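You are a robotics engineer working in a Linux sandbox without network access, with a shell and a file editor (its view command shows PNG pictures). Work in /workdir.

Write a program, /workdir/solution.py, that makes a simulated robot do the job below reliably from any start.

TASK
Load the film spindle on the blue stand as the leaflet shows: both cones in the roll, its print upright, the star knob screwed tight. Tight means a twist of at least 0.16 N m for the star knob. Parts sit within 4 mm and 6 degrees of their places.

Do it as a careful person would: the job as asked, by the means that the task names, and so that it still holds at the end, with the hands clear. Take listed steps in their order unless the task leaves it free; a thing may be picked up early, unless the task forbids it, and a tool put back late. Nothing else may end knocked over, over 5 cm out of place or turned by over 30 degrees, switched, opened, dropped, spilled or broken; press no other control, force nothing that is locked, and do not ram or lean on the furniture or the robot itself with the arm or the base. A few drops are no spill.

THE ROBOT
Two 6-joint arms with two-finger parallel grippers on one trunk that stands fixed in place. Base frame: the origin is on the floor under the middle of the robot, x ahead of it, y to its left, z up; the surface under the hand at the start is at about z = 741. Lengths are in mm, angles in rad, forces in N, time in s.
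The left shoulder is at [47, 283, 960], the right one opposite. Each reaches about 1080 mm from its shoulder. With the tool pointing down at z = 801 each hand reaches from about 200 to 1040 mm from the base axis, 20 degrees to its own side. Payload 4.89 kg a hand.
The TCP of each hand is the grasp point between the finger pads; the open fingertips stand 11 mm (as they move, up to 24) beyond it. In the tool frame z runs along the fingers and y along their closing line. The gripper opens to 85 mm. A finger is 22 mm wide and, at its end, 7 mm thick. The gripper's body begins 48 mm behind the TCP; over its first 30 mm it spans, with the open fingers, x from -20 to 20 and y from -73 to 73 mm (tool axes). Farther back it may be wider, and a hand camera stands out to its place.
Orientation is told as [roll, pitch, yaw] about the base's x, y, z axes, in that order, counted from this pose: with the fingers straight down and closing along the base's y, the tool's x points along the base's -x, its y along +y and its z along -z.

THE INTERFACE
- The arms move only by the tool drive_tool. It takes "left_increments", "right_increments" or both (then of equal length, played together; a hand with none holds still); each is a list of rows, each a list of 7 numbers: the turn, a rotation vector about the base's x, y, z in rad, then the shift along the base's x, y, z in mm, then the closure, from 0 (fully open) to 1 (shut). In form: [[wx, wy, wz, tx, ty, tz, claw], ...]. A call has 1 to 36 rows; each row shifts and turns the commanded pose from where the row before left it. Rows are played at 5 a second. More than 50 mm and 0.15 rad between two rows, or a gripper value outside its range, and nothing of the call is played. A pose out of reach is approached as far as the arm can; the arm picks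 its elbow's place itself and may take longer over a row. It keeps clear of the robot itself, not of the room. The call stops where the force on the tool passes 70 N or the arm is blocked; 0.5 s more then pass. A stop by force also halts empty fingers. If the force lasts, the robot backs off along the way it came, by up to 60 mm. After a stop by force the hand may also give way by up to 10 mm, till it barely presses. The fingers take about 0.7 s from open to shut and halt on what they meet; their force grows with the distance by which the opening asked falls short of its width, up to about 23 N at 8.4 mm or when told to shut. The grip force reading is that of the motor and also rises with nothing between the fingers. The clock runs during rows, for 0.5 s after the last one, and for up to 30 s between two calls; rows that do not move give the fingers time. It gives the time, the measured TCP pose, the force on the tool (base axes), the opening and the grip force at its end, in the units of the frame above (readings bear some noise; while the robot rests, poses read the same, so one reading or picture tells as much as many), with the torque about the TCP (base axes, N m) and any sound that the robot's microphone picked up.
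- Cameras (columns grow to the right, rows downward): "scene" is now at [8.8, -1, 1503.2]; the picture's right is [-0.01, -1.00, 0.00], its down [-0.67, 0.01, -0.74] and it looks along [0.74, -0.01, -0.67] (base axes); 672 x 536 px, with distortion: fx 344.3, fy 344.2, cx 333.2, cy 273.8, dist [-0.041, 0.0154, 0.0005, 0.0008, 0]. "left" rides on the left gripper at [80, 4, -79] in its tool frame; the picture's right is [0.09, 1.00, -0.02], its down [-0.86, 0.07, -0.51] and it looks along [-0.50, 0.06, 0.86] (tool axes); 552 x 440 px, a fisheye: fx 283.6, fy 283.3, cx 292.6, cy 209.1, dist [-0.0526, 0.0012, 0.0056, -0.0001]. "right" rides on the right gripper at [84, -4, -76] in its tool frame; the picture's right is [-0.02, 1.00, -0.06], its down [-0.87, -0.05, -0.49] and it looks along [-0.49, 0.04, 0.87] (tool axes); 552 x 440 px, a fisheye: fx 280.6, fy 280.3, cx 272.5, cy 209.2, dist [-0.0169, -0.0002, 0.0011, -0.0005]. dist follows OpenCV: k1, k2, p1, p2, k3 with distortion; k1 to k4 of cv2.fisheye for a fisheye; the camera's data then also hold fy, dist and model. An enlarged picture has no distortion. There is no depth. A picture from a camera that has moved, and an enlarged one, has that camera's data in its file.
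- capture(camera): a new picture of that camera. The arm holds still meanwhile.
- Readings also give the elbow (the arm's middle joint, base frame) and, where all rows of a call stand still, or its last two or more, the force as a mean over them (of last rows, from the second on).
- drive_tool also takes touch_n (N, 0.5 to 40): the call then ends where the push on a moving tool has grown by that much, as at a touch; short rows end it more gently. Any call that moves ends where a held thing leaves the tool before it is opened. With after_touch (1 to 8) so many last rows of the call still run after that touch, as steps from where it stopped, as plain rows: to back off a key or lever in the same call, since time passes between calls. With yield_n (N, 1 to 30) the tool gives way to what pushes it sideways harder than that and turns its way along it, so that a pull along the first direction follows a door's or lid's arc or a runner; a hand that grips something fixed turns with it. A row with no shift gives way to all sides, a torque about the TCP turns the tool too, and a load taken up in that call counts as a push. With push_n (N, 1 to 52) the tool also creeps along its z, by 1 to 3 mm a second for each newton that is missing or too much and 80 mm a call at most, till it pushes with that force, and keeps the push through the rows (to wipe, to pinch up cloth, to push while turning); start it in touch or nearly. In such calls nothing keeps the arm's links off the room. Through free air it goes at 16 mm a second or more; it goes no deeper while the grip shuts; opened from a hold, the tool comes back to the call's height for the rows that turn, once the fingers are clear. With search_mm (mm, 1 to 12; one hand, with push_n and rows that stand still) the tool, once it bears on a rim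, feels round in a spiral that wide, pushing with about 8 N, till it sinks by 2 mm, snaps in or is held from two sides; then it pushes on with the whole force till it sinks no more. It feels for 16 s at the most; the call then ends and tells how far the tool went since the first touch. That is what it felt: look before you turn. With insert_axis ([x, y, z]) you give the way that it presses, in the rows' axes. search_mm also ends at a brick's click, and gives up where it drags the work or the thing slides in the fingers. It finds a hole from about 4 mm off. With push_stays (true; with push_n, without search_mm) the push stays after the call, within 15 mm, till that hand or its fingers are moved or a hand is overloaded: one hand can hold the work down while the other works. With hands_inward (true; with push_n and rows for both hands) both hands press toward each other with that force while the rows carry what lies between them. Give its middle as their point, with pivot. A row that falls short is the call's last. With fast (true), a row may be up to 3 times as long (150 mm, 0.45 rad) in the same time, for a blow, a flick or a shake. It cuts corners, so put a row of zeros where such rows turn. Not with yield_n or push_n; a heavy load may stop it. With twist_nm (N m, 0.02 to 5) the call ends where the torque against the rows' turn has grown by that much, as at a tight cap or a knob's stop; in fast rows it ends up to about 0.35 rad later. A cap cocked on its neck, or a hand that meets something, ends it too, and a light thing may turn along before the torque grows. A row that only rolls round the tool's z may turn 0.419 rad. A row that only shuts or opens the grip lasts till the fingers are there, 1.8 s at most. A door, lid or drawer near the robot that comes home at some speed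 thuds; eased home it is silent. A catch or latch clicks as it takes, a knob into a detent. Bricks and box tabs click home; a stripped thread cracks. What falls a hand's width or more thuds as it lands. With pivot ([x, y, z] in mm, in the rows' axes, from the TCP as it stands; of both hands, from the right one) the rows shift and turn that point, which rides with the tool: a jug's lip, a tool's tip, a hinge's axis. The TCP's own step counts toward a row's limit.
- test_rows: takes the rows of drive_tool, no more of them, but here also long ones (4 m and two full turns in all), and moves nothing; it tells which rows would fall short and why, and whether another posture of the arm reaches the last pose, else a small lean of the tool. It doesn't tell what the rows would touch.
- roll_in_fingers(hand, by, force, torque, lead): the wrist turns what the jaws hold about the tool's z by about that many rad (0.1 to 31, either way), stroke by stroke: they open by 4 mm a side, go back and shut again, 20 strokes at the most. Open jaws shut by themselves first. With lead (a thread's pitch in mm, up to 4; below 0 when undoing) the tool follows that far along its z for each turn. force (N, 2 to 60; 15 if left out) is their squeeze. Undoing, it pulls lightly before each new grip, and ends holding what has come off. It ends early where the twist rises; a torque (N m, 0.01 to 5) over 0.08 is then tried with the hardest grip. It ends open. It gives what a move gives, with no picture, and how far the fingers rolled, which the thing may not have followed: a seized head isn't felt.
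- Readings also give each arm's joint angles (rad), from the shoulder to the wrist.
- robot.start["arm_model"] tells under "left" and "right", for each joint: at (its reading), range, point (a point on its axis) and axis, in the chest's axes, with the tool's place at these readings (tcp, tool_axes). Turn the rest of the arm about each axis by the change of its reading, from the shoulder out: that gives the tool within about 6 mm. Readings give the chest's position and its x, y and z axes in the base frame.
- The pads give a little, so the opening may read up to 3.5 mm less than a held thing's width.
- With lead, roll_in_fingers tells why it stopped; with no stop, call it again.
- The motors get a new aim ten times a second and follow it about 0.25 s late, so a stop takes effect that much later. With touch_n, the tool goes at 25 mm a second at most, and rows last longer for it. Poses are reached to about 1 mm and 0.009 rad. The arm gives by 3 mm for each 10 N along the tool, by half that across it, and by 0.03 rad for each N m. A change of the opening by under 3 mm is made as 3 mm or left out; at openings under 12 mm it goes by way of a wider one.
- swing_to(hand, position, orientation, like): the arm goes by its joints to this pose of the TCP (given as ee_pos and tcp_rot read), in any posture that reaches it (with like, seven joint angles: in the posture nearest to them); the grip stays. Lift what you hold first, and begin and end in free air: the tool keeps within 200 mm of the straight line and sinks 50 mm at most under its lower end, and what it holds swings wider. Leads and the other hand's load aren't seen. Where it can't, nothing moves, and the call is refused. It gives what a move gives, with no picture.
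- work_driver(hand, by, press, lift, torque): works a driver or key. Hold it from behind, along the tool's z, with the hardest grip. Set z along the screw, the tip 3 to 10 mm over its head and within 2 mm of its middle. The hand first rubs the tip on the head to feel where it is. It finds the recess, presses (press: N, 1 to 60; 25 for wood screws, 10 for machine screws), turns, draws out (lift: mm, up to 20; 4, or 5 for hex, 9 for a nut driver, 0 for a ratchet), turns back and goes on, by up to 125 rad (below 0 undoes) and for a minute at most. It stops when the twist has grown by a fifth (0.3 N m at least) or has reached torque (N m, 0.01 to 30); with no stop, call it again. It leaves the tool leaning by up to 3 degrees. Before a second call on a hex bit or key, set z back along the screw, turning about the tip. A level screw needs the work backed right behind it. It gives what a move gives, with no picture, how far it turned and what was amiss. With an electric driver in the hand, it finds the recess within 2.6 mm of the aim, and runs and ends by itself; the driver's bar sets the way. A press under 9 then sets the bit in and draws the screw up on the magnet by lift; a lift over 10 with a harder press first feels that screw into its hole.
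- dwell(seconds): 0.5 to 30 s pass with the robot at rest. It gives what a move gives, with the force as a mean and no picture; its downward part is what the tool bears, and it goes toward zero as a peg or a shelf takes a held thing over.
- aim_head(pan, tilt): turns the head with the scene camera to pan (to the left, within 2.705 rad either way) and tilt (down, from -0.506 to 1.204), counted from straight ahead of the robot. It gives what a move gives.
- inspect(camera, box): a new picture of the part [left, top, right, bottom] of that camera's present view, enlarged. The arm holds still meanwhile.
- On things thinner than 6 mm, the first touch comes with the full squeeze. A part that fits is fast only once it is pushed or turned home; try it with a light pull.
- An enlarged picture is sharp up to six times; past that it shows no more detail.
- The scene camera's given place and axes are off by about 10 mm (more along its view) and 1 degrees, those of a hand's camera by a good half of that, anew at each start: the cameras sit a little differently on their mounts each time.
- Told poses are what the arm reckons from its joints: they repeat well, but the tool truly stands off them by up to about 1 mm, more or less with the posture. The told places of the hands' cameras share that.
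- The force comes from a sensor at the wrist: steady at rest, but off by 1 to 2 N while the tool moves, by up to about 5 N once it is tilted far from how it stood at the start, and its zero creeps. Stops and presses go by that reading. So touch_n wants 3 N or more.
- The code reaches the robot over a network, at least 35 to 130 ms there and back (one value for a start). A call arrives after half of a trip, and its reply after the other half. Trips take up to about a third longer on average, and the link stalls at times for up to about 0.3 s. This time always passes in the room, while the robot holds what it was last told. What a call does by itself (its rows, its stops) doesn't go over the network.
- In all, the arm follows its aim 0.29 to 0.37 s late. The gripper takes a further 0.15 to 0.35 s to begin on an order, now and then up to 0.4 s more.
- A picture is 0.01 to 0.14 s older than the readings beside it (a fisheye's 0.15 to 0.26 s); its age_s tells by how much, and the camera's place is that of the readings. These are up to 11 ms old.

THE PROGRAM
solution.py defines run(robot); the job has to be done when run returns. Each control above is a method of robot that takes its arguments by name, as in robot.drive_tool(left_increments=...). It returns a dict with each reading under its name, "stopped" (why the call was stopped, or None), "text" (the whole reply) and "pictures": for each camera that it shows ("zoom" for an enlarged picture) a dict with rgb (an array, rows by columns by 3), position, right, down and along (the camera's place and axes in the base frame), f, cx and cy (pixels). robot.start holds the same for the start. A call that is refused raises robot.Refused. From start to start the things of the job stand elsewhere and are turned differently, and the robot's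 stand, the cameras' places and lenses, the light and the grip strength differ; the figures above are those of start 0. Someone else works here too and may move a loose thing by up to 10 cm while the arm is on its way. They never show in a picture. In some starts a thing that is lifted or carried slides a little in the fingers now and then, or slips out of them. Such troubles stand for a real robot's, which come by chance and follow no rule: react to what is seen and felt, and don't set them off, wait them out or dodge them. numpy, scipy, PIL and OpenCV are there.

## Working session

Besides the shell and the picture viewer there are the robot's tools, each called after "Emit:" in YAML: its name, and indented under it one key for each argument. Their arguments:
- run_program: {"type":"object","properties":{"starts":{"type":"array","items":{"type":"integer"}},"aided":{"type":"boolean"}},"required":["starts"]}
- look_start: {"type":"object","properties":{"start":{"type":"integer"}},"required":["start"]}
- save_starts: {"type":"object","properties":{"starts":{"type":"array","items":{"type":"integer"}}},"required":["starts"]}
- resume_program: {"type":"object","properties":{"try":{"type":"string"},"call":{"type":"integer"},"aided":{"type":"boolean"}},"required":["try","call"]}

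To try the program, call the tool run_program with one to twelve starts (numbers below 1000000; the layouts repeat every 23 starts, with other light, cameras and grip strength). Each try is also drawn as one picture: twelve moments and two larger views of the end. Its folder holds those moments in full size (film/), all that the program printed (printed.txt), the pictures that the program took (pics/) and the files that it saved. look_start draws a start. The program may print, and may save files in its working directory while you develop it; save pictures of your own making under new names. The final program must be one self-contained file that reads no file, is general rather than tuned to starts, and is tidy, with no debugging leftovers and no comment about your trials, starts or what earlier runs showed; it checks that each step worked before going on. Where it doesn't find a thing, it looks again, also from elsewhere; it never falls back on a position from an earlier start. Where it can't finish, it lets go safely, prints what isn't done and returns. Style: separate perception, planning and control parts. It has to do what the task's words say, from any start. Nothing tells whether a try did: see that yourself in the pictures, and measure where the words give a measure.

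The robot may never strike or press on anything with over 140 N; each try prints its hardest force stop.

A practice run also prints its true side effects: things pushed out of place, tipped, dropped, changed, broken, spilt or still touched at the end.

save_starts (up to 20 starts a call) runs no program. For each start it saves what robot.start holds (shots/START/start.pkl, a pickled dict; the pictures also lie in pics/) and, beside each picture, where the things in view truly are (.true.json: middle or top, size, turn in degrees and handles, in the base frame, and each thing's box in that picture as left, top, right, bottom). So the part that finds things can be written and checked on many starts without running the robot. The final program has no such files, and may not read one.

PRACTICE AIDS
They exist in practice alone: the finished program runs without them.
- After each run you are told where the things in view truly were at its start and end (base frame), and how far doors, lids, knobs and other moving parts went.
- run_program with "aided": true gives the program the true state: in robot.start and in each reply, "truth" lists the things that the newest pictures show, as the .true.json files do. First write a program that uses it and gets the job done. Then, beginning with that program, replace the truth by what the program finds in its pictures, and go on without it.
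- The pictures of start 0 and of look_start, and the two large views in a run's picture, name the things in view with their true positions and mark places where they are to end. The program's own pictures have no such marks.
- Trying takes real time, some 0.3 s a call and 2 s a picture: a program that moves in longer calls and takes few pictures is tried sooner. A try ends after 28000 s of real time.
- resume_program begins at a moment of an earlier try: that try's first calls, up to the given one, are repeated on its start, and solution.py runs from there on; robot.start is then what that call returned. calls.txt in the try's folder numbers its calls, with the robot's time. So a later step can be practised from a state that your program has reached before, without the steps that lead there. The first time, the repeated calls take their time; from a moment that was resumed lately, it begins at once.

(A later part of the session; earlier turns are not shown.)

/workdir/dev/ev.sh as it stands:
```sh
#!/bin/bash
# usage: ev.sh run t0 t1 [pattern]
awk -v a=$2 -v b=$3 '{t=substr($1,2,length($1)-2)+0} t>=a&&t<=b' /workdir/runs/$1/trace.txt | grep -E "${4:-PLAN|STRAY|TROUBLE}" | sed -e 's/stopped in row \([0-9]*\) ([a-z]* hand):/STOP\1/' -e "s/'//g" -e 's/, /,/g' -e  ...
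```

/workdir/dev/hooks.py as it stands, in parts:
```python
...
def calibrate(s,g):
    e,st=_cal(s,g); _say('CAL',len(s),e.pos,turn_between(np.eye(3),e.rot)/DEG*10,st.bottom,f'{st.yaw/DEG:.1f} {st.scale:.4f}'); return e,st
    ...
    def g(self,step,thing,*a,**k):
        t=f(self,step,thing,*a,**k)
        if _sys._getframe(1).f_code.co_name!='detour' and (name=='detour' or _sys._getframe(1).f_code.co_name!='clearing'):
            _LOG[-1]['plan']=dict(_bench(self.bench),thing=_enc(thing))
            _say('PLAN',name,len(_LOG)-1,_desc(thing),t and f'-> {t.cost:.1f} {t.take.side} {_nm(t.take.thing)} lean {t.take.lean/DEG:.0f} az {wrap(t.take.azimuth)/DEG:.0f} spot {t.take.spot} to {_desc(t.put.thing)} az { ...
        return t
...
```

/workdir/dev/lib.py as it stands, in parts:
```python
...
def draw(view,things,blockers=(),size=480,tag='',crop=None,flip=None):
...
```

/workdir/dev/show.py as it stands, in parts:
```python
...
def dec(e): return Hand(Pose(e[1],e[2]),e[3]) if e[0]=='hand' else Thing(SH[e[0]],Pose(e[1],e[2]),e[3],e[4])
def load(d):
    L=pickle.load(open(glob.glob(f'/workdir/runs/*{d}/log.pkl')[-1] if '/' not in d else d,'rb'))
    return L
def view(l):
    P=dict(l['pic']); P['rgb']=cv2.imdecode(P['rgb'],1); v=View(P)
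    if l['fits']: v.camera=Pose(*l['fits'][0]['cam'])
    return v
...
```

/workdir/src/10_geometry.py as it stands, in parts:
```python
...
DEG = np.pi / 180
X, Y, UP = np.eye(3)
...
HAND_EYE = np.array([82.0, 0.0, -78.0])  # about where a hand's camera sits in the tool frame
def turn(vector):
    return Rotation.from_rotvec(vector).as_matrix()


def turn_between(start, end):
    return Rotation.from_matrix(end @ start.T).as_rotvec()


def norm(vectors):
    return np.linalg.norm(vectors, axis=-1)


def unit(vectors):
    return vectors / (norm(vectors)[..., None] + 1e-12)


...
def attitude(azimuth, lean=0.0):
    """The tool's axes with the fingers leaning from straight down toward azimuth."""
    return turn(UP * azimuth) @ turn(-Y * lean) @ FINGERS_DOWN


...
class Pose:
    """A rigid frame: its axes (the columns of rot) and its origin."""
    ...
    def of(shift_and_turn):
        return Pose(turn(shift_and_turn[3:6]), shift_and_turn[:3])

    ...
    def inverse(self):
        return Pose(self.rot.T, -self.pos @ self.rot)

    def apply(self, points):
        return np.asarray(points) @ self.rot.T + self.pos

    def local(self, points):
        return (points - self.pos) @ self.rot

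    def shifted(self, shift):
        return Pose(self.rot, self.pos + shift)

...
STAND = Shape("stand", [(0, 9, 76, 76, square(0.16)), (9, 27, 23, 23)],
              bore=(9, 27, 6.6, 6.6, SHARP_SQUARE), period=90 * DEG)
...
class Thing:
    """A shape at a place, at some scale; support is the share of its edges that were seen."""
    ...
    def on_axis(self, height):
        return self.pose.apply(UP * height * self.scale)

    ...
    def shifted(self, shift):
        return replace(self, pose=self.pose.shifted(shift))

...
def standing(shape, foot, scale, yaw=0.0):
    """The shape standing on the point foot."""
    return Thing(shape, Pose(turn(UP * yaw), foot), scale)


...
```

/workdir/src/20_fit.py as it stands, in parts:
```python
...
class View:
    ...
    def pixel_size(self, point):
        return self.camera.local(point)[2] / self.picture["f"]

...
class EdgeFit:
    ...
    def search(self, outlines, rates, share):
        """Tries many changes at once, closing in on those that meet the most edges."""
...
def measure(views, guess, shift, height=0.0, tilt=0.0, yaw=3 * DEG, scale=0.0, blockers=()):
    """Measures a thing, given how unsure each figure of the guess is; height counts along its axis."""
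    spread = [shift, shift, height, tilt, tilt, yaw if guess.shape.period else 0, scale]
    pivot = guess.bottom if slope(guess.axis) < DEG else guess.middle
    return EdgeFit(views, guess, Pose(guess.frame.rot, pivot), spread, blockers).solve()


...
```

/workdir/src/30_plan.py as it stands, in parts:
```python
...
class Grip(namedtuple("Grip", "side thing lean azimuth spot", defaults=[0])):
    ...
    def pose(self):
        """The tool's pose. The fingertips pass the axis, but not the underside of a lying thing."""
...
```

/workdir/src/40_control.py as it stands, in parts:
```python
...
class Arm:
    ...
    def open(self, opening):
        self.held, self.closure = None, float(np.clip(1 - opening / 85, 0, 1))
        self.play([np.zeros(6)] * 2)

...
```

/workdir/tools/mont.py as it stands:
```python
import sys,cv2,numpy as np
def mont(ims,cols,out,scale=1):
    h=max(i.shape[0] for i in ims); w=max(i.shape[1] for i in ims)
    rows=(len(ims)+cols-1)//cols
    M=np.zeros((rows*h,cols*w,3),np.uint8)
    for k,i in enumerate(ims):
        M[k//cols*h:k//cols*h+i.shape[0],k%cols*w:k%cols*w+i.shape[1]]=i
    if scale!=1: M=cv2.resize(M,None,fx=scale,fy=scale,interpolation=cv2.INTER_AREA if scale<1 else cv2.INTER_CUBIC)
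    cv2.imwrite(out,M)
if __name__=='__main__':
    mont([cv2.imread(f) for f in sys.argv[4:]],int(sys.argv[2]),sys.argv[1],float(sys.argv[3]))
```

```bash
cd /workdir/dev && cat > cal2.py <<'E'
from show import *
import json
C=pickle.load(open('/workdir/my/cal.pkl','rb'))
def true_scale(n):
    s=n.split('start')[1]; v=[]
    for f in glob.glob(f'/workdir/shots/{s}/pics/*.true.json'):
        T=json.load(open(f)); T=T if isinstance(T,list) else T.get('things',T)
        for t in T:
            if t['name']=='spindle': v.append((max(t['size']),207))
            if t['name']=='printed film roll': v+= [(max(t['size']),124),(min(t['size']),100)]
            if t['name']=='loading stand': v.append((max(t['size']),152))
    v=set(v); return sum(a for a,b in v)/sum(b for a,b in v) if v else None
def sightings(n,side):
    return [(view(l),dec(l['fits'][-1]['fit'])) for l in C[n] if l['cam']==side]
if __name__=='__main__':
  for n in sys.argv[1:]:
    print(n,true_scale(n))
    for side in('left','right'):
        S=sightings(n,side); g=S[-1][1]; e,st=calibrate(S,standing(STAND,g.bottom,g.scale,g.yaw))
        print(' ',side,e.pos,f'{st.scale:.4f}',st.bottom)
        for v,seen in S:
            cam=v.told@e; loc=v.camera.local(seen.on_axis(9))*st.scale/seen.scale
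            print('    d',loc,'res(cam)',loc-cam.local(st.on_axis(9)),'rot',turn_between(st.pose.rot,cam.rot@v.camera.rot.T@seen.pose.rot)/DEG,f'{seen.support:.2f}')
E
python3 cal2.py 034_start119 033_start103 031_start60 033_start104
```

```text
034_start119 None
  left [-0.55 -4.08 21.07] 1.0030 [850.    -4.93 740.35]
    d [ 16.65 -57.92 333.46] res(cam) [-0.1  -0.55  0.11] rot [-0.75 -0.72  0.09] 0.67
    d [ 17.   -65.18 202.32] res(cam) [ 0.16  0.64 -0.52] rot [ 0.03 -0.03 -0.09] 0.64
    d [  8.4  -80.94 180.58] res(cam) [ 0.3  -0.12 -0.26] rot [-0.08  0.09  0.01] 0.55
    d [  5.5  -62.07 192.7 ] res(cam) [-0.38  0.46  0.13] rot [-0.    0.25 -0.18] 0.71
    d [  6.63 -67.01 204.36] res(cam) [ 0.   -0.33  0.39] rot [ 0.3  -0.14  0.17] 0.66
  right [  3.12  -5.73 -10.78] 1.0373 [850.74  -5.53 738.42]
    d [-31.01 -72.71 342.21] res(cam) [-0.17 -0.59 -0.29] rot [ 0.03 -0.14 -0.01] 0.81
    d [-25.21 -51.57 219.  ] res(cam) [ 0.17 -0.44  0.92] rot [ 0.19 -0.69  0.32] 0.69
    d [-19.26 -39.01 200.31] res(cam) [ 0.07  0.17 -0.07] rot [-0.08 -0.18 -0.09] 0.60
    d [-21.49 -45.98 220.18] res(cam) [-0.17  0.63 -0.19] rot [ 0.02 -0.17 -0.27] 0.66
    d [-23.08 -48.86 232.9 ] res(cam) [ 0.07  0.11 -0.18] rot [-0.07  0.16  0.06] 0.72
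033_start103 1.0301624129930393
  left [-8.94 -9.26 -2.81] 1.0095 [806.37 113.55 746.73]
    d [ -7.67 -42.78 339.89] res(cam) [ 0.36 -0.15 -0.03] rot [ 0.19 -0.25 -0.09] 0.62
    d [ -1.25 -18.23 215.75] res(cam) [-0.16  0.16 -0.47] rot [ 0.15 -0.09  0.11] 0.55
    d [ 11.42 -29.31 202.7 ] res(cam) [-0.18 -0.59  0.55] rot [-0.08 -0.06 -0.02] 0.54
    d [ 11.65 -27.77 219.13] res(cam) [ 0.35  0.25 -0.36] rot [-0.17 -0.34 -0.14] 0.66
    d [ 11.06 -29.88 235.03] res(cam) [-0.29  0.31  0.34] rot [-0.17  0.23  0.13] 0.63
  right [ 2.31 -3.9  13.19] 1.0392 [806.63 113.86 745.33]
    d [ 20.6  -88.52 317.72] res(cam) [ 0.15 -0.01  0.2 ] rot [0.43 0.16 0.03] 0.75
    d [ 20.42 -61.32 204.92] res(cam) [-0.17  0.52 -0.04] rot [0.05 0.13 0.37] 0.64
    d [ 13.16 -65.54 184.58] res(cam) [ 0.22 -0.   -0.22] rot [-0.01 -0.19 -0.23] 0.57
    d [ 11.04 -57.27 197.83] res(cam) [-0.29 -0.64  0.64] rot [ 0.19 -0.55 -0.27] 0.54
    d [ 14.17 -59.8  210.05] res(cam) [ 0.07  0.05 -0.54] rot [0.03 0.25 0.12] 0.68
031_start60 None
  left [-0.35 -1.26  3.9 ] 0.9915 [ 770.97 -145.59  748.66]
    d [-21.42 -74.52 314.25] res(cam) [0.19 0.05 0.07] rot [ 0.02  0.1  -0.02] 0.62
    d [ -2.95 -39.66 205.72] res(cam) [-0.27 -0.19  0.33] rot [ 0.08  0.1  -0.17] 0.55
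    d [  1.46 -44.57 192.07] res(cam) [-0.1  -0.06 -0.05] rot [ 0.04 -0.25  0.18] 0.59
    d [ -0.33 -42.19 208.67] res(cam) [-0.19  0.39 -0.95] rot [-0.27  0.21 -0.07] 0.64
    d [  1.08 -47.17 225.36] res(cam) [ 0.38 -0.01  0.39] rot [-0.23 -0.23  0.09] 0.69
  right [ 2.36 -0.69 -2.17] 0.9783 [ 770.89 -144.82  747.89]
    d [ -0.36 -39.84 345.23] res(cam) [-0.43 -0.31 -0.19] rot [ 0.23 -0.18 -0.  ] 0.68
    d [  0.05 -26.76 217.52] res(cam) [0.17 0.03 0.02] rot [ 0.16 -0.56  0.01] 0.63
    d [  1.71 -22.84 201.93] res(cam) [ 0.19  0.34 -0.31] rot [-0.17  0.04 -0.04] 0.56
    d [ -0.28 -23.1  221.53] res(cam) [-0.24  0.05  0.01] rot [-0.12 -0.13 -0.03] 0.57
    d [  1.19 -24.67 236.07] res(cam) [ 0.26 -0.09  0.54] rot [-0.22 -0.19  0.07] 0.58
033_start104 1.0034305317324186
  left [-1.15 -4.15  1.54] 1.0007 [834.06  36.38 749.3 ]
    d [-19.27 -96.47 311.81] res(cam) [ 0.13 -0.08 -0.04] rot [-0.06 -0.02  0.01] 0.70
    d [-15.37 -57.27 205.24] res(cam) [-0.04  0.22 -0.4 ] rot [ 0.13  0.1  -0.24] 0.62
    d [-11.55 -58.69 193.77] res(cam) [-0.18 -0.04  0.02] rot [-0.06 -0.29  0.14] 0.58
    d [-11.   -57.18 209.64] res(cam) [ 0.07 -0.1  -0.03] rot [-0.16  0.01  0.05] 0.69
    d [-11.69 -61.33 223.45] res(cam) [0.03 0.06 0.42] rot [-0.05  0.06  0.03] 0.69
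  right [-5.62 -3.67  4.82] 1.0030 [833.58  36.79 748.65]
    d [ 17.1  -87.04 325.73] res(cam) [ 0.27 -0.18 -0.01] rot [-0.16 -0.26 -0.04] 0.79
    d [  9.76 -52.45 210.66] res(cam) [-0.05  0.36  0.01] rot [0.07 0.04 0.02] 0.67
    d [ 12.77 -58.14 189.5 ] res(cam) [ 0.2   0.1  -0.22] rot [0.03 0.09 0.03] 0.54
    d [ 12.1  -54.69 205.27] res(cam) [-0.24 -0.18  0.15] rot [ 0.05  0.12 -0.08] 0.58
    d [ 14.63 -58.51 218.7 ] res(cam) [-0.12 -0.06  0.02] rot [-0.11 -0.02  0.06] 0.73
```

```bash
cd /workdir/dev && cat > cal3.py <<'E'
from cal2 import *
from multiprocessing import Pool
cv2.setNumThreads(1)
def job(n):
    out=[]
    for side in('left','right'):
        Ls=[l for l in C[n] if l['cam']==side]
        S=sightings(n,side); g=S[-1][1]; e,st=calibrate(S,standing(STAND,g.bottom,g.scale,g.yaw)); s0=st.scale
        S2=[]
        for l,(v,_) in zip(Ls,S):
            v.camera=v.told@e
            S2.append((v,measure([v],st,1,2,0.1*DEG,0.5*DEG,blockers=[dec(b) for b in l['fits'][-1]['blockers']])))
        e2,st2=calibrate(S2,st)
        out+=[s0,st2.scale]
    return n,true_scale(n),out
with Pool(2) as p: R=p.map(job,list(C))
for n,t,o in R:
    if t or abs(o[0]-o[2])>.007 or abs(o[1]-o[3])>.007: print(n,t and f'{t:.4f}',f'old {o[0]:.4f} {o[2]:.4f} new {o[1]:.4f} {o[3]:.4f}')
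A=np.array([o for n,t,o in R]); print('l-r rms old',np.std(A[:,0]-A[:,2]),'new',np.std(A[:,1]-A[:,3]))
E
time python3 cal3.py
```

```text
028_start60 None old 0.9926 0.9724 new 0.9924 0.9738
029_start60 None old 0.9933 0.9744 new 0.9915 0.9767
031_start49 None old 1.0285 1.0406 new 1.0372 1.0397
031_start60 None old 0.9915 0.9783 new 0.9900 0.9793
031_start74 None old 1.0230 1.0141 new 1.0196 1.0167
032_start73 None old 1.0393 1.0315 new 1.0382 1.0328
032_start80 1.0309 old 1.0248 1.0208 new 1.0244 1.0230
032_start81 1.0023 old 1.0016 0.9980 new 1.0028 0.9986
032_start82 0.9914 old 0.9861 0.9913 new 0.9863 0.9900
032_start84 0.9708 old 0.9702 0.9635 new 0.9701 0.9645
032_start86 1.0093 old 1.0049 1.0049 new 1.0061 1.0047
033_start101 0.9954 old 0.9933 0.9949 new 0.9924 0.9959
033_start102 0.9791 old 0.9773 0.9838 new 0.9760 0.9808
033_start103 1.0302 old 1.0095 1.0392 new 1.0108 1.0369
033_start104 1.0034 old 1.0007 1.0030 new 1.0004 1.0047
033_start105 0.9914 old 0.9858 0.9912 new 0.9868 0.9910
033_start95 None old 1.0350 1.0433 new 1.0358 1.0411
033_start98 1.0000 old 0.9949 0.9993 new 0.9985 1.0024
033_start99 0.9977 old 0.9990 0.9944 new 0.9989 0.9935
034_start119 None old 1.0030 1.0373 new 1.0268 1.0346
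034_start120 None old 1.0105 1.0189 new 1.0108 1.0213
l-r rms old 0.009360316005821384 new 0.006719362821550966
real	0m52.527s
user	1m42.245s
sys	0m1.091s
```

```bash
cd /workdir && cat src/30_plan.py
```

```text
# =============================================================================
# Planning
# =============================================================================

# With this lean the spindle passes by the hand while a part goes all the way down it.
FULL_LEAN = 42 * DEG
LEAST_CLEARANCE, AMPLE_CLEARANCE = 3, 30

# The leaflet's steps. seat is the height of the fitted part's underside over the table;
# leans are those with which a hand can fit it.
Step = namedtuple("Step", "name shape seat leans")
ANY_LEAN = (0.0, 20 * DEG, FULL_LEAN)
STEPS = [
    Step("spindle", SPINDLE, 9, (FULL_LEAN,)),
    Step("brass pulley", PULLEY, 32, (FULL_LEAN,)),
    Step("lower plate", PLATE.inverted, 43.5, (FULL_LEAN,)),
    Step("film roll", ROLL, 57, (FULL_LEAN,)),
    Step("upper plate", PLATE, 157, ANY_LEAN),
    Step("red disc", DISC, 194, ANY_LEAN),
    Step("star knob", KNOB, 202.3, ANY_LEAN),
]

# How the fingers take a shape from its top: the width between the pads, the most lean, and the
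# spots for the fingertips (aside from the axis, over the underside), best first.
Hold = namedtuple("Hold", "width most_lean spots")
HOLDS = {
    SPINDLE: Hold(13.3, 90 * DEG, [(0, 80), (0, 115), (0, 50)]),
    SPINDLE.inverted: Hold(13.3, 66 * DEG, [(0, 100), (0, 70), (0, 130)]),
    PULLEY: Hold(51, 90 * DEG, [(0, 1.5)]),
    PLATE: Hold(39.5, FULL_LEAN, [(0, 28.5)]),
    PLATE.inverted: Hold(47.5, FULL_LEAN, [(0, 26.5)]),
    ROLL: Hold(20, FULL_LEAN, [(41, 98), (-41, 98)]),
    ROLL.inverted: Hold(20, FULL_LEAN, [(41, 98), (-41, 98)]),
    DISC: Hold(42, 90 * DEG, [(0, 1.2)]),
    KNOB: Hold(41, 90 * DEG, [(0, 4)]),
    KNOB.inverted: Hold(41, 66 * DEG, [(0, 1.5)]),
}


class Grip(namedtuple("Grip", "side thing lean azimuth spot", defaults=[0])):
    """A hand on a thing. Lean and azimuth count in the thing's frame, however it lies."""

    @property
    def width(self):
        return HOLDS[self.thing.shape].width * self.thing.scale

    @property
    def opening(self):
        return HOLDS[self.thing.shape].width + 22

    @property
    def pose(self):
        """The tool's pose. The fingertips pass the axis, but not the underside of a lying thing."""
        aside, tips = np.multiply(HOLDS[self.thing.shape].spots[self.spot], self.thing.scale)
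        rot, corner = attitude(self.azimuth, self.lean), 11 * np.clip(self.lean / FULL_LEAN, -1, 1)
        lift = (11 - abs(corner)) * abs(np.sin(self.lean))
        tip = self.thing.frame @ Pose(rot, UP * (tips + lift) + rot[:, 1] * aside)
        deeper = 6 * ramp(abs(self.lean), 66 * DEG, 90 * DEG)
        sunk = -min(tip.rot[2] @ (side - corner, 0, deeper) for side in (-11, 11)) - (self.width / 2 - 0.5)
        return tip.shifted(UP * max(sunk, 0) - tip.rot @ (corner, 0, fingertip_reach(self.width) - deeper))

    def moved(self, thing, seen):
        """This grip on thing, carried over to where that has now been seen."""
        return self._replace(thing=seen if self.thing is thing else seen.inverted)

    @property
    def above(self):
        """The pose from which the fingers go over the thing."""
        return self.pose.shifted(30 * (UP + self.thing.axis * (1, 1, 0)))

    @property
    def stand_off(self):
        """The pose from which the hand's camera has a last look at the thing."""
        back = self.thing.frame.rot @ turn(UP * self.azimuth) @ X * -30 * np.clip(self.lean / FULL_LEAN, -1, 1)
        return self.pose.shifted(back + 45 * self.thing.axis * min(np.cos(self.lean) / np.cos(FULL_LEAN), 1)
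                                 + 20 * UP * np.sin(slope(self.thing.axis)))


Transfer = namedtuple("Transfer", "cost take put")
Posture = namedtuple("Posture", "bend roll links")
Stroke = namedtuple("Stroke", "lean start end")


def seated(step, stand):
    """The step's part as it should stand once fitted."""
    return standing(step.shape, stand.on_axis(step.seat), stand.scale, stand.yaw)


def cheapest(transfers):
    return min((each for each in transfers if np.isfinite(each.cost)), key=lambda each: each.cost, default=None)


class ArmModel:
    """Where an arm reaches with its elbow up, and where its forearm and wrist then are."""
    LINK_RADIUS = 45

    def __init__(self, model, chest):
        points, axes = np.array(model["point"]), np.array(model["axis"])
        self.base, self.ranges = points[0] + chest, np.array(model["range"])
        self.upper, self.fore = (norm(np.cross(points[b] - points[a], axes[1])) for a, b in ((1, 3), (3, 4)))
        self.aside = (points[5] - points[0]) @ axes[1]
        self.wrist = norm(np.cross(points[6] - points[5], axes[6]))
        self.tool = (model["tcp"] - points[5]) @ np.array(model["tool_axes"])[2]

    def heading(self, point):
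        out = (point - self.base)[:2]
        return bearing(out) - np.arcsin(np.clip(self.aside / norm(out), -1, 1))

    def posture(self, pose):
        """The elbow's bend, the wrist's roll and points along the links; None out of reach."""
        along = pose.rot[:, 2]
        wrist = pose.pos - self.tool * along
        forward, left, _ = turn(UP * self.heading(wrist)).T
        link = unit(np.cross(along, left))
        knee = wrist - self.wrist * link
        out, up = (knee - self.base) @ forward, (knee - self.base) @ UP
        bend = np.arccos(np.clip((out ** 2 + up ** 2 - self.upper ** 2 - self.fore ** 2)
                                 / (2 * self.upper * self.fore), -1, 1))
        shoulder = np.arctan2(out, up) - np.arctan2(self.fore * np.sin(bend), self.upper + self.fore * np.cos(bend))
        roll = np.arctan2(np.cross(link, pose.rot[:, 0]) @ along, -link @ pose.rot[:, 0])
        angles = np.array([shoulder, bend, shoulder + bend + np.arctan2(link @ UP, link @ forward), roll])
        low, high = self.ranges[[1, 3, 4, 6]].T
        if bend < 0.28 or abs(along @ left) > 0.85 or np.any((angles < low + 0.1) | (angles > high - 0.1)):
            return None
        elbow = self.base + self.upper * (np.sin(shoulder) * forward + np.cos(shoulder) * UP)
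        spans = [(elbow, knee - self.aside * left), (knee - 1.15 * self.aside * left, knee),
                 (knee - 25 * link, wrist), (wrist - 25 * along, wrist + 70 * along)]
        return Posture(bend, roll, np.vstack([np.linspace(*span, int(norm(span[1] - span[0]) / 30)) for span in spans]))

    def within_reach(self, pose):
        """The pose, drawn toward the shoulder as far as the arm needs."""
        outward = turn(UP * self.heading(pose.pos)) @ X
        return next(filter(self.posture, (pose.shifted(-outward * draw) for draw in range(0, 130, 10))), pose)


class Planner:
    """Rates poses and ways of the arms against the things on the bench."""

    def __init__(self, start, bench):
        self.bench = bench
        self.arms = {side: ArmModel(model, start["chest position"]) for side, model in start["arm_model"].items()}

    # ---- poses and ways

    def clearance(self, side, poses, opening, spared=()):
        """The least room round hand and forearm at these poses; -1 if one is out of reach or meets the table."""
        postures = [self.arms[side].posture(pose) for pose in poses]
        hand = np.vstack([Hand(pose, opening).points() for pose in poses])
        if not all(postures) or hand[:, 2].min() < self.bench.z + 1:
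            return -1
        links = np.vstack([posture.links for posture in postures])
        room = links[:, 2].min() - ArmModel.LINK_RADIUS - self.bench.z
        for thing in self.bench.things():
            if thing not in spared:
                room = min(room, thing.distance(hand), thing.distance(links, 100) - ArmModel.LINK_RADIUS)
        return room

    def ascent(self, side, pose, hang=0.0):
        """Poses on the way up to the travelling height; the way bends in where the reach ends."""
        rise = max(self.bench.travel_height(hang) - pose.pos[2], 0)
        poses = [pose.shifted(UP * lift) for lift in (4, 25, 70, 150) if lift < rise] + [pose.shifted(UP * rise)]
        return poses[:2] + [self.arms[side].within_reach(higher) for higher in poses[2:]]

    @staticmethod
    def corners(ascent):
        return [pose for pose, above in zip(ascent, ascent[1:]) if norm((above.pos - pose.pos)[:2]) > 1] + ascent[-1:]

    def cost(self, side, pose, opening, spared=(), hang=0.0, plumb=False, by_way_of=()):
        """How awkward it is to come down to a pose; with plumb, the way has to be straight."""
        low = self.arms[side].posture(pose)
        if not low:
            return np.inf
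        poses = self.ascent(side, pose, hang)
        room, drawn = self.clearance(side, [*poses, *by_way_of], opening, spared), norm((poses[-1].pos - pose.pos)[:2])
        if room < LEAST_CLEARANCE or (plumb and drawn):
            return np.inf
        stretch = ramp(self.arms[side].posture(poses[-1]).bend, 0.8, 0.2)
        return (6 * ramp(room, AMPLE_CLEARANCE, 0) ** 2 + 2 * stretch ** 2 + drawn / 40 + 0.3 * low.roll ** 2
                + 2 * (abs(low.roll) > 100 * DEG) + 0.2 * self.arms[side].heading(pose.pos) ** 2)

    def route(self, side, start, end, opening, held=None):
        """The corners of a way between two poses: direct if that is amply clear, else over all things."""
        arm = self.arms[side]
        rolls = [posture.roll for posture in map(arm.posture, (start, end)) if posture]
        spin = rolls[-1] - rolls[0] if rolls else 0.0
        between = [start.toward(end, share) for share in np.linspace(0, 1, 9)]
        if not held and abs(spin) < 2 and self.clearance(side, between, opening) > 45:
            return [end]
        roll = Pose(turn(-UP * spin / 2))
        halfway = (start @ roll).toward(end @ roll.inverse(), 0.5).rot
        hang = max(-(held.points() @ rot[2]).min() for rot in (start.rot, halfway, end.rot)) - 24 if held else 0.0
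        up, down = (self.corners(self.ascent(side, pose, max(hang, 0))) for pose in (start, end))
        crossing = Pose(halfway, (up[-1].pos + down[-1].pos) / 2)
        needed = abs(spin) >= 2 or not arm.posture(crossing)
        return [*up, *([arm.within_reach(crossing)] if needed else []), *down[::-1], end]

    def level_way(self, side, start, end, opening, held):
        """The two ends of the lowest clear, level way for a held thing from over start to over end; or None."""
        for z in end.pos[2] + np.arange(0, 150, 15):
            poses = [start.toward(end, share).at_height(z) for share in np.linspace(0, 1, 15)]
            swept = np.vstack([pose.apply(held.points()) for pose in poses])
            room = min(thing.distance(swept) for thing in self.bench.things())
            if min(room, self.clearance(side, poses, opening)) > 12:
                return poses[0], poses[-1]
        return None

    def viewpoint(self, side, target, azimuth, lean, distance):
        """A clear pose, as near to that asked as may be, from which the hand's camera sees target; or None."""
        screens = [thing for thing in self.bench.things()
                   if thing.shape.height > 30 and thing.distance(target[None]) > 5]
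        options = []
        for farther, swing, tip in product((0, 50, 110), (0, 20, -20, 45, -45), (0, 15, 30)):
            rot, sight = attitude(azimuth + swing * DEG, lean + tip * DEG), turn(-Y * 14 * DEG) @ UP
            eye = target - (distance + farther) * rot @ sight
            screened = any(thing.hides(target[None], eye)[0] for thing in screens)
            options.append((farther / 60 + abs(swing) / 25 + tip / 12 + 3 * screened, Pose(rot, eye - rot @ HAND_EYE)))
        for _, pose in sorted(options, key=lambda option: option[0]):
            if self.cost(side, pose, 85) < 2.5:
                return pose
        return None

    # ---- carrying things

    def grip_cost(self, grip, spared, fitting=False):
        pose, hang = grip.pose, HOLDS[grip.thing.shape].spots[grip.spot][1]
        way_in = [] if fitting else [grip.stand_off, grip.stand_off.shifted(50 * UP)]
        return (self.cost(grip.side, pose, grip.opening, spared, hang, fitting, way_in)
                + 0.5 * slope(-pose.rot[:, 2]) + 3 * abs(pose.rot[2, 1]))

    @staticmethod
    def azimuths(thing):
        return np.arange(0, 360, 15) * DEG + (bearing(thing.axis) if slope(thing.axis) > 5 * DEG else 0)

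    def grips(self, thing, shapes, leans, spots):
        """The ways to take a loose thing by an end from which it has one of the shapes, with their costs."""
        grips = [Grip(side, end, lean, azimuth, spot)
                 for end in (thing, thing.inverted) if end.shape in shapes and end.axis[2] > -0.6
                 for lean in leans if abs(lean) <= HOLDS[end.shape].most_lean
                 for spot in range(min(spots, len(HOLDS[end.shape].spots)))
                 for side, azimuth in product(self.arms, self.azimuths(end))]
        off_balance = 0.5 + 6 * np.sin(slope(thing.axis)) if thing.shape.name == SPINDLE.name else 0.0
        costs = {grip: self.grip_cost(grip, [thing]) + off_balance * (grip.spot > 0) for grip in grips}
        return {grip: cost for grip, cost in costs.items() if np.isfinite(cost)}

    def transfer(self, thing, grips, goal, fitting):
        """The best way to bring the thing, with one of the grips, to lie as goal; or None."""
        spared = [thing] + ([self.bench.stand, *self.bench.stack] if fitting else [])

        @lru_cache(maxsize=None)
        def rated(put):
            return self.grip_cost(put, spared, fitting), put.pose.rot

        options = []
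        for take, cost in grips.items():
            end, rot = goal if goal.shape is take.thing.shape else goal.inverted, take.pose.rot
            azimuths = self.azimuths(end)
            if fitting and goal.shape is SPINDLE:
                azimuths = wrap(take.azimuth + goal.yaw - take.thing.yaw + np.arange(4) * SPINDLE.period).round(3)
            for azimuth in azimuths:
                put = take._replace(thing=end, azimuth=azimuth)
                goal_cost, goal_rot = rated(put)
                options.append(Transfer(cost + goal_cost + 0.25 * (3 - np.sum(rot * goal_rot)), take, put))
        return cheapest(options)

    def fitting(self, step, thing):
        """The transfer that takes the thing straight to its place on the stand, or None."""
        grips = self.grips(thing, [step.shape], step.leans, spots=2)
        return self.transfer(thing, grips, seated(step, self.bench.stand), fitting=True)

    def detour(self, step, thing, grips=None, suits=lambda place: True):
        """A transfer that sets the thing down where, and as, it can be taken for its step; or None."""
        leans = np.array([0, 10, 20, -20, 31, 42, -42, 66, 90, -90]) * DEG
        grips, options = grips or self.grips(thing, HOLDS, leans, spots=3), []
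        for place in filter(suits, self.resting_places(step.shape, thing)) if grips else ():
            there = self.transfer(thing, grips, place, fitting=False)
            onward = there and self.supposing(thing).fitting(step, place)
            if onward:
                options.append(there._replace(cost=there.cost + onward.cost + 2 * slope(place.axis)))
            if len(options) == 6:
                break
        return cheapest(options)

    def clearing(self, step, thing):
        """A later step's part that bars the way to the thing, and a transfer that takes it away; or None."""
        for later in STEPS[STEPS.index(step) + 1:]:
            for other in set(self.bench.each(later.shape)) - {thing}:
                without = self.supposing(other)
                way = without.fitting(step, thing) or without.detour(step, thing)
                away = way and self.detour(later, other, suits=lambda place: (
                    self.supposing(other, place).grip_cost(way.take, [thing]) < way.cost + 1))
                if away:
                    return other, away
        return None

    def supposing(self, gone, *come):
        """A planner for the bench as it would be with one loose thing gone and others come."""
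        planner, bench = copy(self), copy(self.bench)
        planner.bench, bench.loose = bench, [thing for thing in bench.loose if thing is not gone] + list(come)
        return planner

    def free_spots(self, spared, count=8):
        """Roomy places on the table that the arms reach well."""
        bench, ground = self.bench, self.bench.ground()
        inland = cv2.distanceTransform(np.pad(np.uint8(ground.region), 1), cv2.DIST_L2, 5)[1:-1, 1:-1] * ground.CELL
        spots, room = ground.points(bench.z)[::15, ::15].reshape(-1, 3), inland[::15, ::15].ravel()
        for thing in [bench.stand] + bench.loose:
            if thing is not spared:
                room = np.minimum(room, norm((spots - thing.middle)[:, :2]) - 1.2 * thing.shape.radius)
        merit = room.clip(0, 180) - 0.3 * norm(spots[:, :2] - (720, 0)) - 0.5 * (spots[:, 0] - 800).clip(0)
        for _ in range(count):
            spot = spots[merit.argmax()]
            merit[norm(spots - spot) < 150] = -np.inf
            yield spot

    def resting_places(self, shape, spared):
        """The shape on free spots, upright or on its side. Flat parts on their side lean to settle upright."""
        spots, side = list(self.free_spots(spared)), (75 if shape.radius > shape.height / 2 else 90) * DEG
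        attitudes = [tipped(toward * DEG, side) for toward in (120, -120, 90, -90, 150, -150, 45, -45, 0)]
        for rot, spot in chain(product([] if shape is SPINDLE else [np.eye(3)], spots), product(attitudes, spots[:4])):
            place = Thing(shape, Pose(rot), self.bench.scale)
            place = place.shifted(spot - (*place.middle[:2], place.points()[:, 2].min()))
            if all(thing.distance(place.points()) > 20 for thing in self.bench.things() if thing is not spared):
                yield place

    def stroke(self, side, knob, leans=(0.0, 10 * DEG, 20 * DEG, 30 * DEG, FULL_LEAN)):
        """The least lean with which a hand can turn the knob a good way, and the azimuths from and to."""
        heading, sweep = self.arms[side].heading(knob.bottom), np.arange(0, 131, 10) * DEG

        def is_clear(grip):
            return self.clearance(side, [grip.pose, grip.pose.shifted(15 * UP)], grip.opening) > LEAST_CLEARANCE

        def farthest(lean, sense):
            grips = takewhile(is_clear, (Grip(side, knob, lean, heading + sense * angle) for angle in sweep))
            return [heading, *(grip.azimuth for grip in grips)][-1]

        strokes = [Stroke(lean, farthest(lean, 1), farthest(lean, -1)) for lean in leans]
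        return max(strokes, key=lambda stroke: min(stroke.start - stroke.end, 115 * DEG))
```

```bash
cd /workdir/dev && cat > t_.py <<'E'
from cal2 import *
ims=[]
for n,side in (('033_start103','left'),):
    for v,s in sightings(n,side)[:2]:
        ims+= [draw(v,[s],size=640,crop=1.1),]
        print(v.size,v.pixel_size(s.middle))
mont(ims,2,'/workdir/my/m1.png')
E
python3 t_.py; dev/ev.sh 033_start103 0 35 . | cut -c1-150
```

```text
[552 552] 0.6672707442601021
[552 552] 0.5298110162294852bash: dev/ev.sh: No such file or directory
```

View /workdir/my/m1.png

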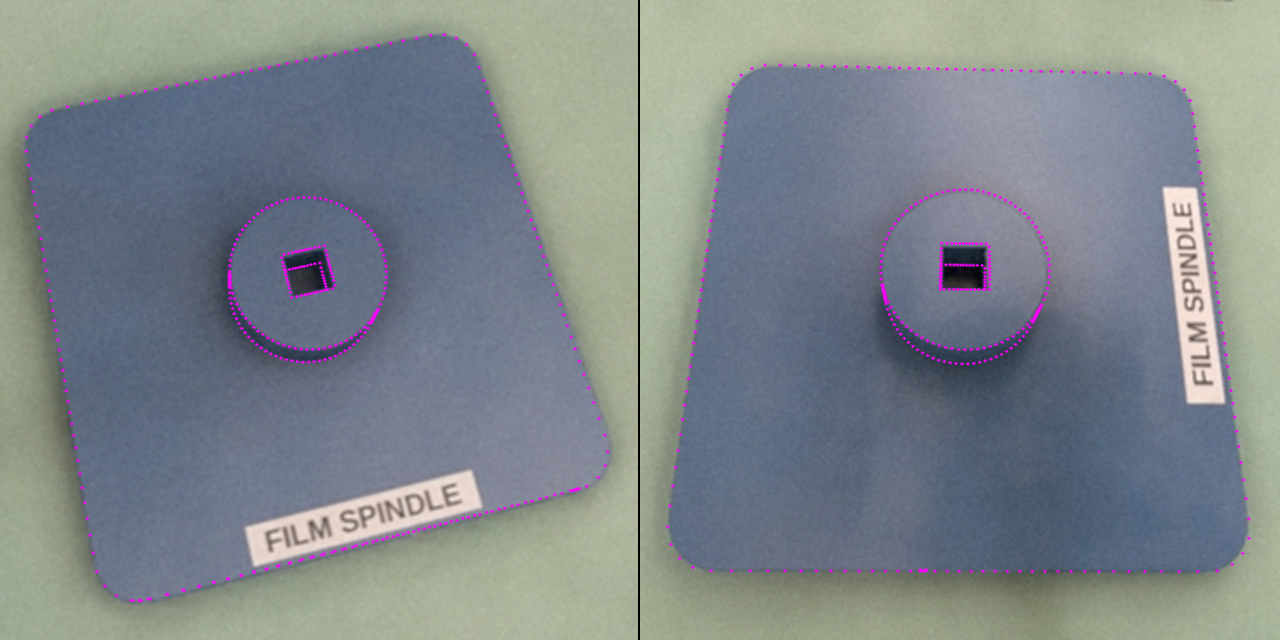

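```bash
cd /workdir/dev && cat > t_.py <<'E'
from lib import *
def cal(sightings, guess, aniso):
    face = STAND.layers[0].z1
    def unpack(u): return Pose.of(u), standing(STAND, guess.bottom + u[6:9], guess.scale + u[10], guess.yaw + u[9])
    def misfit(u):
        error, stand = unpack(u)
        terms = [u / ([5,5,8] + [0.6 * DEG] * 3 + [30, 30, 15, 5 * DEG, 0.05])]
        for view, seen in sightings:
            camera = view.told @ error
            ray=camera.rot@view.camera.local(seen.on_axis(face)) * stand.scale / seen.scale
            gap=camera.pos+ray-stand.on_axis(face)
            if aniso: gap=gap-unit(ray)*(gap@unit(ray))*(1-aniso/norm(ray))
            axes = camera.rot @ view.camera.rot.T @ seen.pose.rot
            terms += [gap / 0.5, turn_between(stand.pose.rot, axes) / (0.25 * DEG)]
        return np.concatenate(terms)
    return unpack(least_squares(misfit, np.zeros(11), x_scale="jac", loss="soft_l1", f_scale=2).x)
class V: pass
mount=Pose(np.column_stack([[0,1,0],[-0.866,0,-.5],[-.5,0,.866]]),HAND_EYE)
def trial(design,rng,aniso):
    st=standing(STAND,(800,0,741),1.0); err=Pose.of(rng.normal(0,[4,4,8]+[.4*DEG]*3)); S=[]
    for az,lean,d,aside in design:
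        rot=attitude(az*DEG,lean*DEG); eye=st.middle+rot[:,1]*aside-d*rot@turn(-Y*14*DEG)@UP
        v=V(); v.told=v.camera=Pose(rot,eye-rot@HAND_EYE)@mount; true=v.told.shifted(rng.normal(0,.35,3))@err
        loc=true.inverse()@st.pose; k=1+rng.normal(0,.0015)+(rng.random()<.08)*rng.normal(0,.009)
        S.append((v,Thing(STAND,v.camera@Pose(turn(rng.normal(0,.2*DEG,3))@loc.rot,loc.pos*k))))
    e,s=cal(S,st,aniso); p=np.array([0,0,130.])
    return [100*(s.scale-1),*(s.bottom-st.bottom),*(e.apply(p*s.scale)-err.apply(p))]
D={'now':[(0,0,340,0),(-75,0,215,0),(0,42,200,0),(75,10,215,0),(0,10,230,0)],
   'a':[(0,0,340,0),(-75,0,215,0),(0,42,200,70),(75,10,215,0),(0,10,230,-70)],
   'b':[(0,0,340,0),(-75,0,215,0),(0,42,200,0),(75,10,215,0),(0,10,230,-80),(0,10,230,80)],
   'c':[(0,0,340,0),(-75,0,215,0),(0,42,200,0),(75,10,215,0),(0,10,280,-110),(0,10,280,110)],
}
for n,d in D.items():
    for an in (0,130):
        rng=np.random.default_rng(0); A=np.array([trial(d,rng,an) for _ in range(120)]); print(n,an,A.std(0),np.abs(A[:,0]).max().round(2))
E
time python3 t_.py
```

```text
now 0 [0.8  0.23 0.28 0.81 0.3  0.65 0.76] 5.44
now 130 [0.77 0.23 0.26 0.7  0.29 0.61 0.73] 4.94
a 0 [0.46 0.23 0.28 0.82 0.32 0.6  0.64] 2.64
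a 130 [0.37 0.23 0.27 0.74 0.3  0.56 0.58] 1.13
b 0 [0.32 0.26 0.24 1.12 0.3  0.83 0.91] 1.35
b 130 [0.31 0.24 0.23 0.79 0.28 0.61 0.63] 0.98
c 0 [0.29 0.27 0.25 1.11 0.32 0.82 0.92] 1.08
c 130 [0.27 0.25 0.23 0.8  0.29 0.61 0.64] 0.85
real	0m49.824s
user	0m49.892s
sys	0m0.063s
```

```bash
cd /workdir && grep -n "force\|blocked" runs/034_start119/trace.txt | grep -v touch_n | head -5 | cut -c1-200; grep -i "70 N\|passed\|force on" runs/034_start119/calls.txt | head -3 | cut -c1-200; awk '{ if (match($0,/F \[[^]]*\]/)) { s=substr($0,RSTART+3,RLENGTH-4); n=split(s,a,","); f=sqrt(a[1]^2+a[2]^2+a[3]^2); if (f>14) print } }' runs/034_start119/trace.txt | cut -c1-200 | head; grep " mv " runs/034_start119/trace.txt | grep -v "touch_n\|twist_nm" | grep -i "stop" | cut -c1-220 | head; dev/ev.sh 034_start119 893 912 . | awk -f dev/best.awk | cut -c1-190
```

```text
[907]   mv take<fetch l 3  p [730.8, 193.9, 771.3] r [0.003, -0.351, -0.267] F [-0.5, 0.7, 2.0] Tz -0.04 w 0.0 stopped in row 2 (left hand): the  
[893] mv park<table_views l 17 p [470.6,500.1,1086.3] r [-0.003,-0.003,-0.003] F [0.4,0.6,0.0] Tz -0.01 w 84.8 
[893] PLAN fitting 127 red disc sup 0.90 at [735.6 192.7 738.4] slope 0.1>22 -> 1.3 left red disc lean 20 az -15 spot 0 to red disc at [850.7 -5.5 936.3] slope 0.0>0 az -15
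[898] mv travel<face l 12 p [641.3,205.6,1034.3] r [0.002,-0.264,-0.131] F [1.0,0.4,-0.4] Tz -0.03 w 84.8 
[898] fit 128 take_in<confirm red disc sup 0.86 at [734.2 194.8 738.4] slope 0.1>11 d [-1.3 0. 0. ]
[899] mv take<fetch l 2 p [641.3,205.7,1034.3] r [0.002,-0.264,-0.131] F [0.9,0.2,-0.2] Tz -0.03 w 64.1 
[902] mv travel<take l 10 p [718.3,199.3,808.9] r [-0.004,-0.347,-0.265] F [-0.1,0.9,-0.2] Tz -0.04 w 64.1 
[902] fit 129 measure_loose<take red disc sup 0.48 at [732.2 193.5 739.8] slope 0.2>-18 d [-2. -1.2 -0.6]
[903] mv take<fetch l 3 p [729.6,193.7,795.9] r [0.005,-0.344,-0.26] F [0.3,0.6,-0.4] Tz -0.04 w 64.1 
[906] mv take<fetch l 8 {touch_n: 4} p [729.7,195.2,764.8] r [-0.003,-0.346,-0.265] F [0.4,0.0,-0.3] Tz 0.0 w 64.1 
[907] mv take<fetch l 3 p [730.8,193.9,771.3] r [0.003,-0.351,-0.267] F [-0.5,0.7,2.0] Tz -0.04 w 0.0 STOP2 the 
[907] TROUBLE the fingers did not get the red disc
[909] mv let_go<free_hands l 2 p [730.7,194.1,771.6] r [0.001,-0.352,-0.267] F [-1.0,0.4,2.3] Tz -0.03 w 16.0 
[911] mv let_go<free_hands l 11 p [729.9,194.5,1004.3] r [0.001,-0.351,-0.267] F [0.4,0.1,-0.9] Tz -0.03 w 16.0 
```

```bash
cd /workdir && grep -n " 90[5-9]\.[0-9]" runs/034_start119/calls.txt | cut -c1-400 | head; grep -h " mv " runs/03[1-4]_*/trace.txt | grep -v "touch_n\|twist_nm" | grep -i "stopped" | sed -E 's/^\[[0-9]+\] +mv (\S+).*(w [0-9.]+) .*/\1/' | sort | uniq -c; S=480 python3 dev/show.py 034_start119 129 134 135
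```

```text
334:334 905.6 s drive_tool
335:335 907.1 s drive_tool
336:336 908.6 s drive_tool
      1 take<fetch
     12 travel<carry
```

View /workdir/my/m1.png

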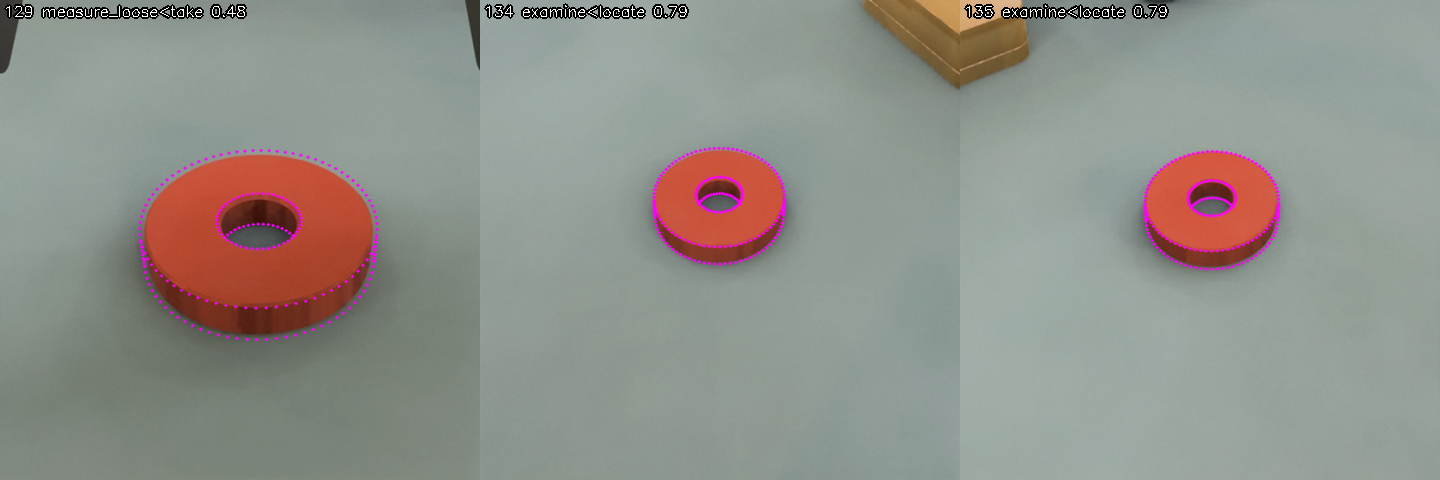

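```bash
cd /workdir && cat > dev/t_.py <<'E'
import re,glob,json,numpy as np
for f in sorted(glob.glob('/workdir/runs/03[234]_*/trace.txt')):
    n=f.split('/')[-2]; s=n.split('start')[1]; tz=None
    for g in glob.glob(f'/workdir/shots/{s}/pics/000_scene.true.json'):
        T=json.load(open(g)); T=T if isinstance(T,list) else T.get('things',T)
        tz=np.mean([t['centre'][2]-min(t['size'])/2 for t in T if t['name'].split()[-1] in('disc','pulley','holder','stand')])
    L=open(f).read().splitlines(); out=[]
    for i,l in enumerate(L):
        m=re.search(r'measure_loose<take (red disc|pulley) sup ([\d.]+) at \[(.*?)\] slope ([\d.]+)',l)
        if m and float(m[4])<3 and i+3<len(L) and 'touch_n' in L[i+2]:
            p=eval(re.search(r' p (\[.*?\])',L[i+2])[1]); r=eval(re.search(r' r (\[.*?\])',L[i+2])[1]); F=eval(re.search(r' F (\[.*?\])',L[i+3])[1]); w=float(re.search(r' w ([\d.]+)',L[i+3])[1])
            w=w if w>5 else 43
            low=p[2]-(24-57.15+np.sqrt(57.15**2-((w-12)/2)**2))*np.cos(r[1])-11*abs(np.sin(r[1]))
            out.append(f"{m[1][-4:]} {m[2]} L{-r[1]*57.3:.0f} gap {low-float(m[3].split()[2]):.1f}"+(f" true {low-tz:.1f}" if tz else '')+f" Fz {F[2]}")
    print(n[4:],' | '.join(out))
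E
python3 dev/t_.py
```

```text
start73 disc 0.85 L20 gap 0.6 Fz -0.1
start80 disc 0.96 L-0 gap 0.3 true 1.0 Fz -0.2
start81 disc 0.98 L42 gap 1.2 true -0.4 Fz 1.2
start82 disc 0.97 L-0 gap 1.2 true 0.9 Fz -0.4
start83 disc 0.96 L20 gap 0.3 Fz 0.4
start84 disc 0.97 L-0 gap 0.9 true 1.3 Fz 0.9
start85 disc 0.96 L20 gap 1.2 Fz 0.4
start86 disc 0.94 L-0 gap 1.5 true 0.9 Fz -0.3
start87 disc 0.93 L0 gap 0.8 Fz 0.4
start88 disc 0.94 L-0 gap 1.1 Fz 0.2
start92 disc 0.92 L21 gap 1.3 Fz 1.1
start93 disc 0.95 L20 gap 1.7 Fz 0.4
start100 disc 0.92 L-0 gap 0.4 Fz 0.0
start101 disc 0.89 L20 gap 1.8 true 0.5 Fz 0.8
start102 disc 0.92 L0 gap 1.2 true 0.8 Fz -0.5
start103 disc 0.72 L-0 gap 1.0 true 1.5 Fz 0.0
start104 disc 0.98 L42 gap 1.7 true 1.5 Fz 1.0
start105 disc 0.95 L-0 gap 1.3 true 1.3 Fz 0.1
start94 disc 0.89 L0 gap 0.2 Fz 2.5
start95 disc 0.88 L20 gap 1.2 Fz 0.4
start96 disc 0.83 L20 gap 1.0 Fz 1.2
start97 disc 0.83 L42 gap 0.8 Fz 0.6
start98 disc 0.93 L0 gap 1.3 true 0.6 Fz -0.3
start99 disc 0.89 L20 gap 1.0 true 0.7 Fz -0.4
start106 disc 0.94 L20 gap 1.1 Fz 1.7
start108 disc 0.91 L20 gap 0.5 Fz 1.0
start110 disc 0.89 L0 gap 1.9 Fz 0.9
start111 disc 0.94 L0 gap 1.1 Fz 0.5
start115 disc 0.88 L20 gap 0.7 Fz 1.1
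start116 disc 0.91 L20 gap 1.5 Fz 0.0
start117 disc 0.85 L0 gap 0.8 Fz 0.5
start118 disc 0.96 L20 gap 1.4 Fz 0.1
start119 disc 0.48 L20 gap 0.7 Fz 2.0 | disc 0.47 L20 gap 1.4 Fz 1.0
start120 disc 0.90 L42 gap 1.5 Fz 1.2
start123 disc 0.90 L-0 gap 0.6 Fz 0.1
start129 disc 0.87 L20 gap 1.0 Fz -0.7
```

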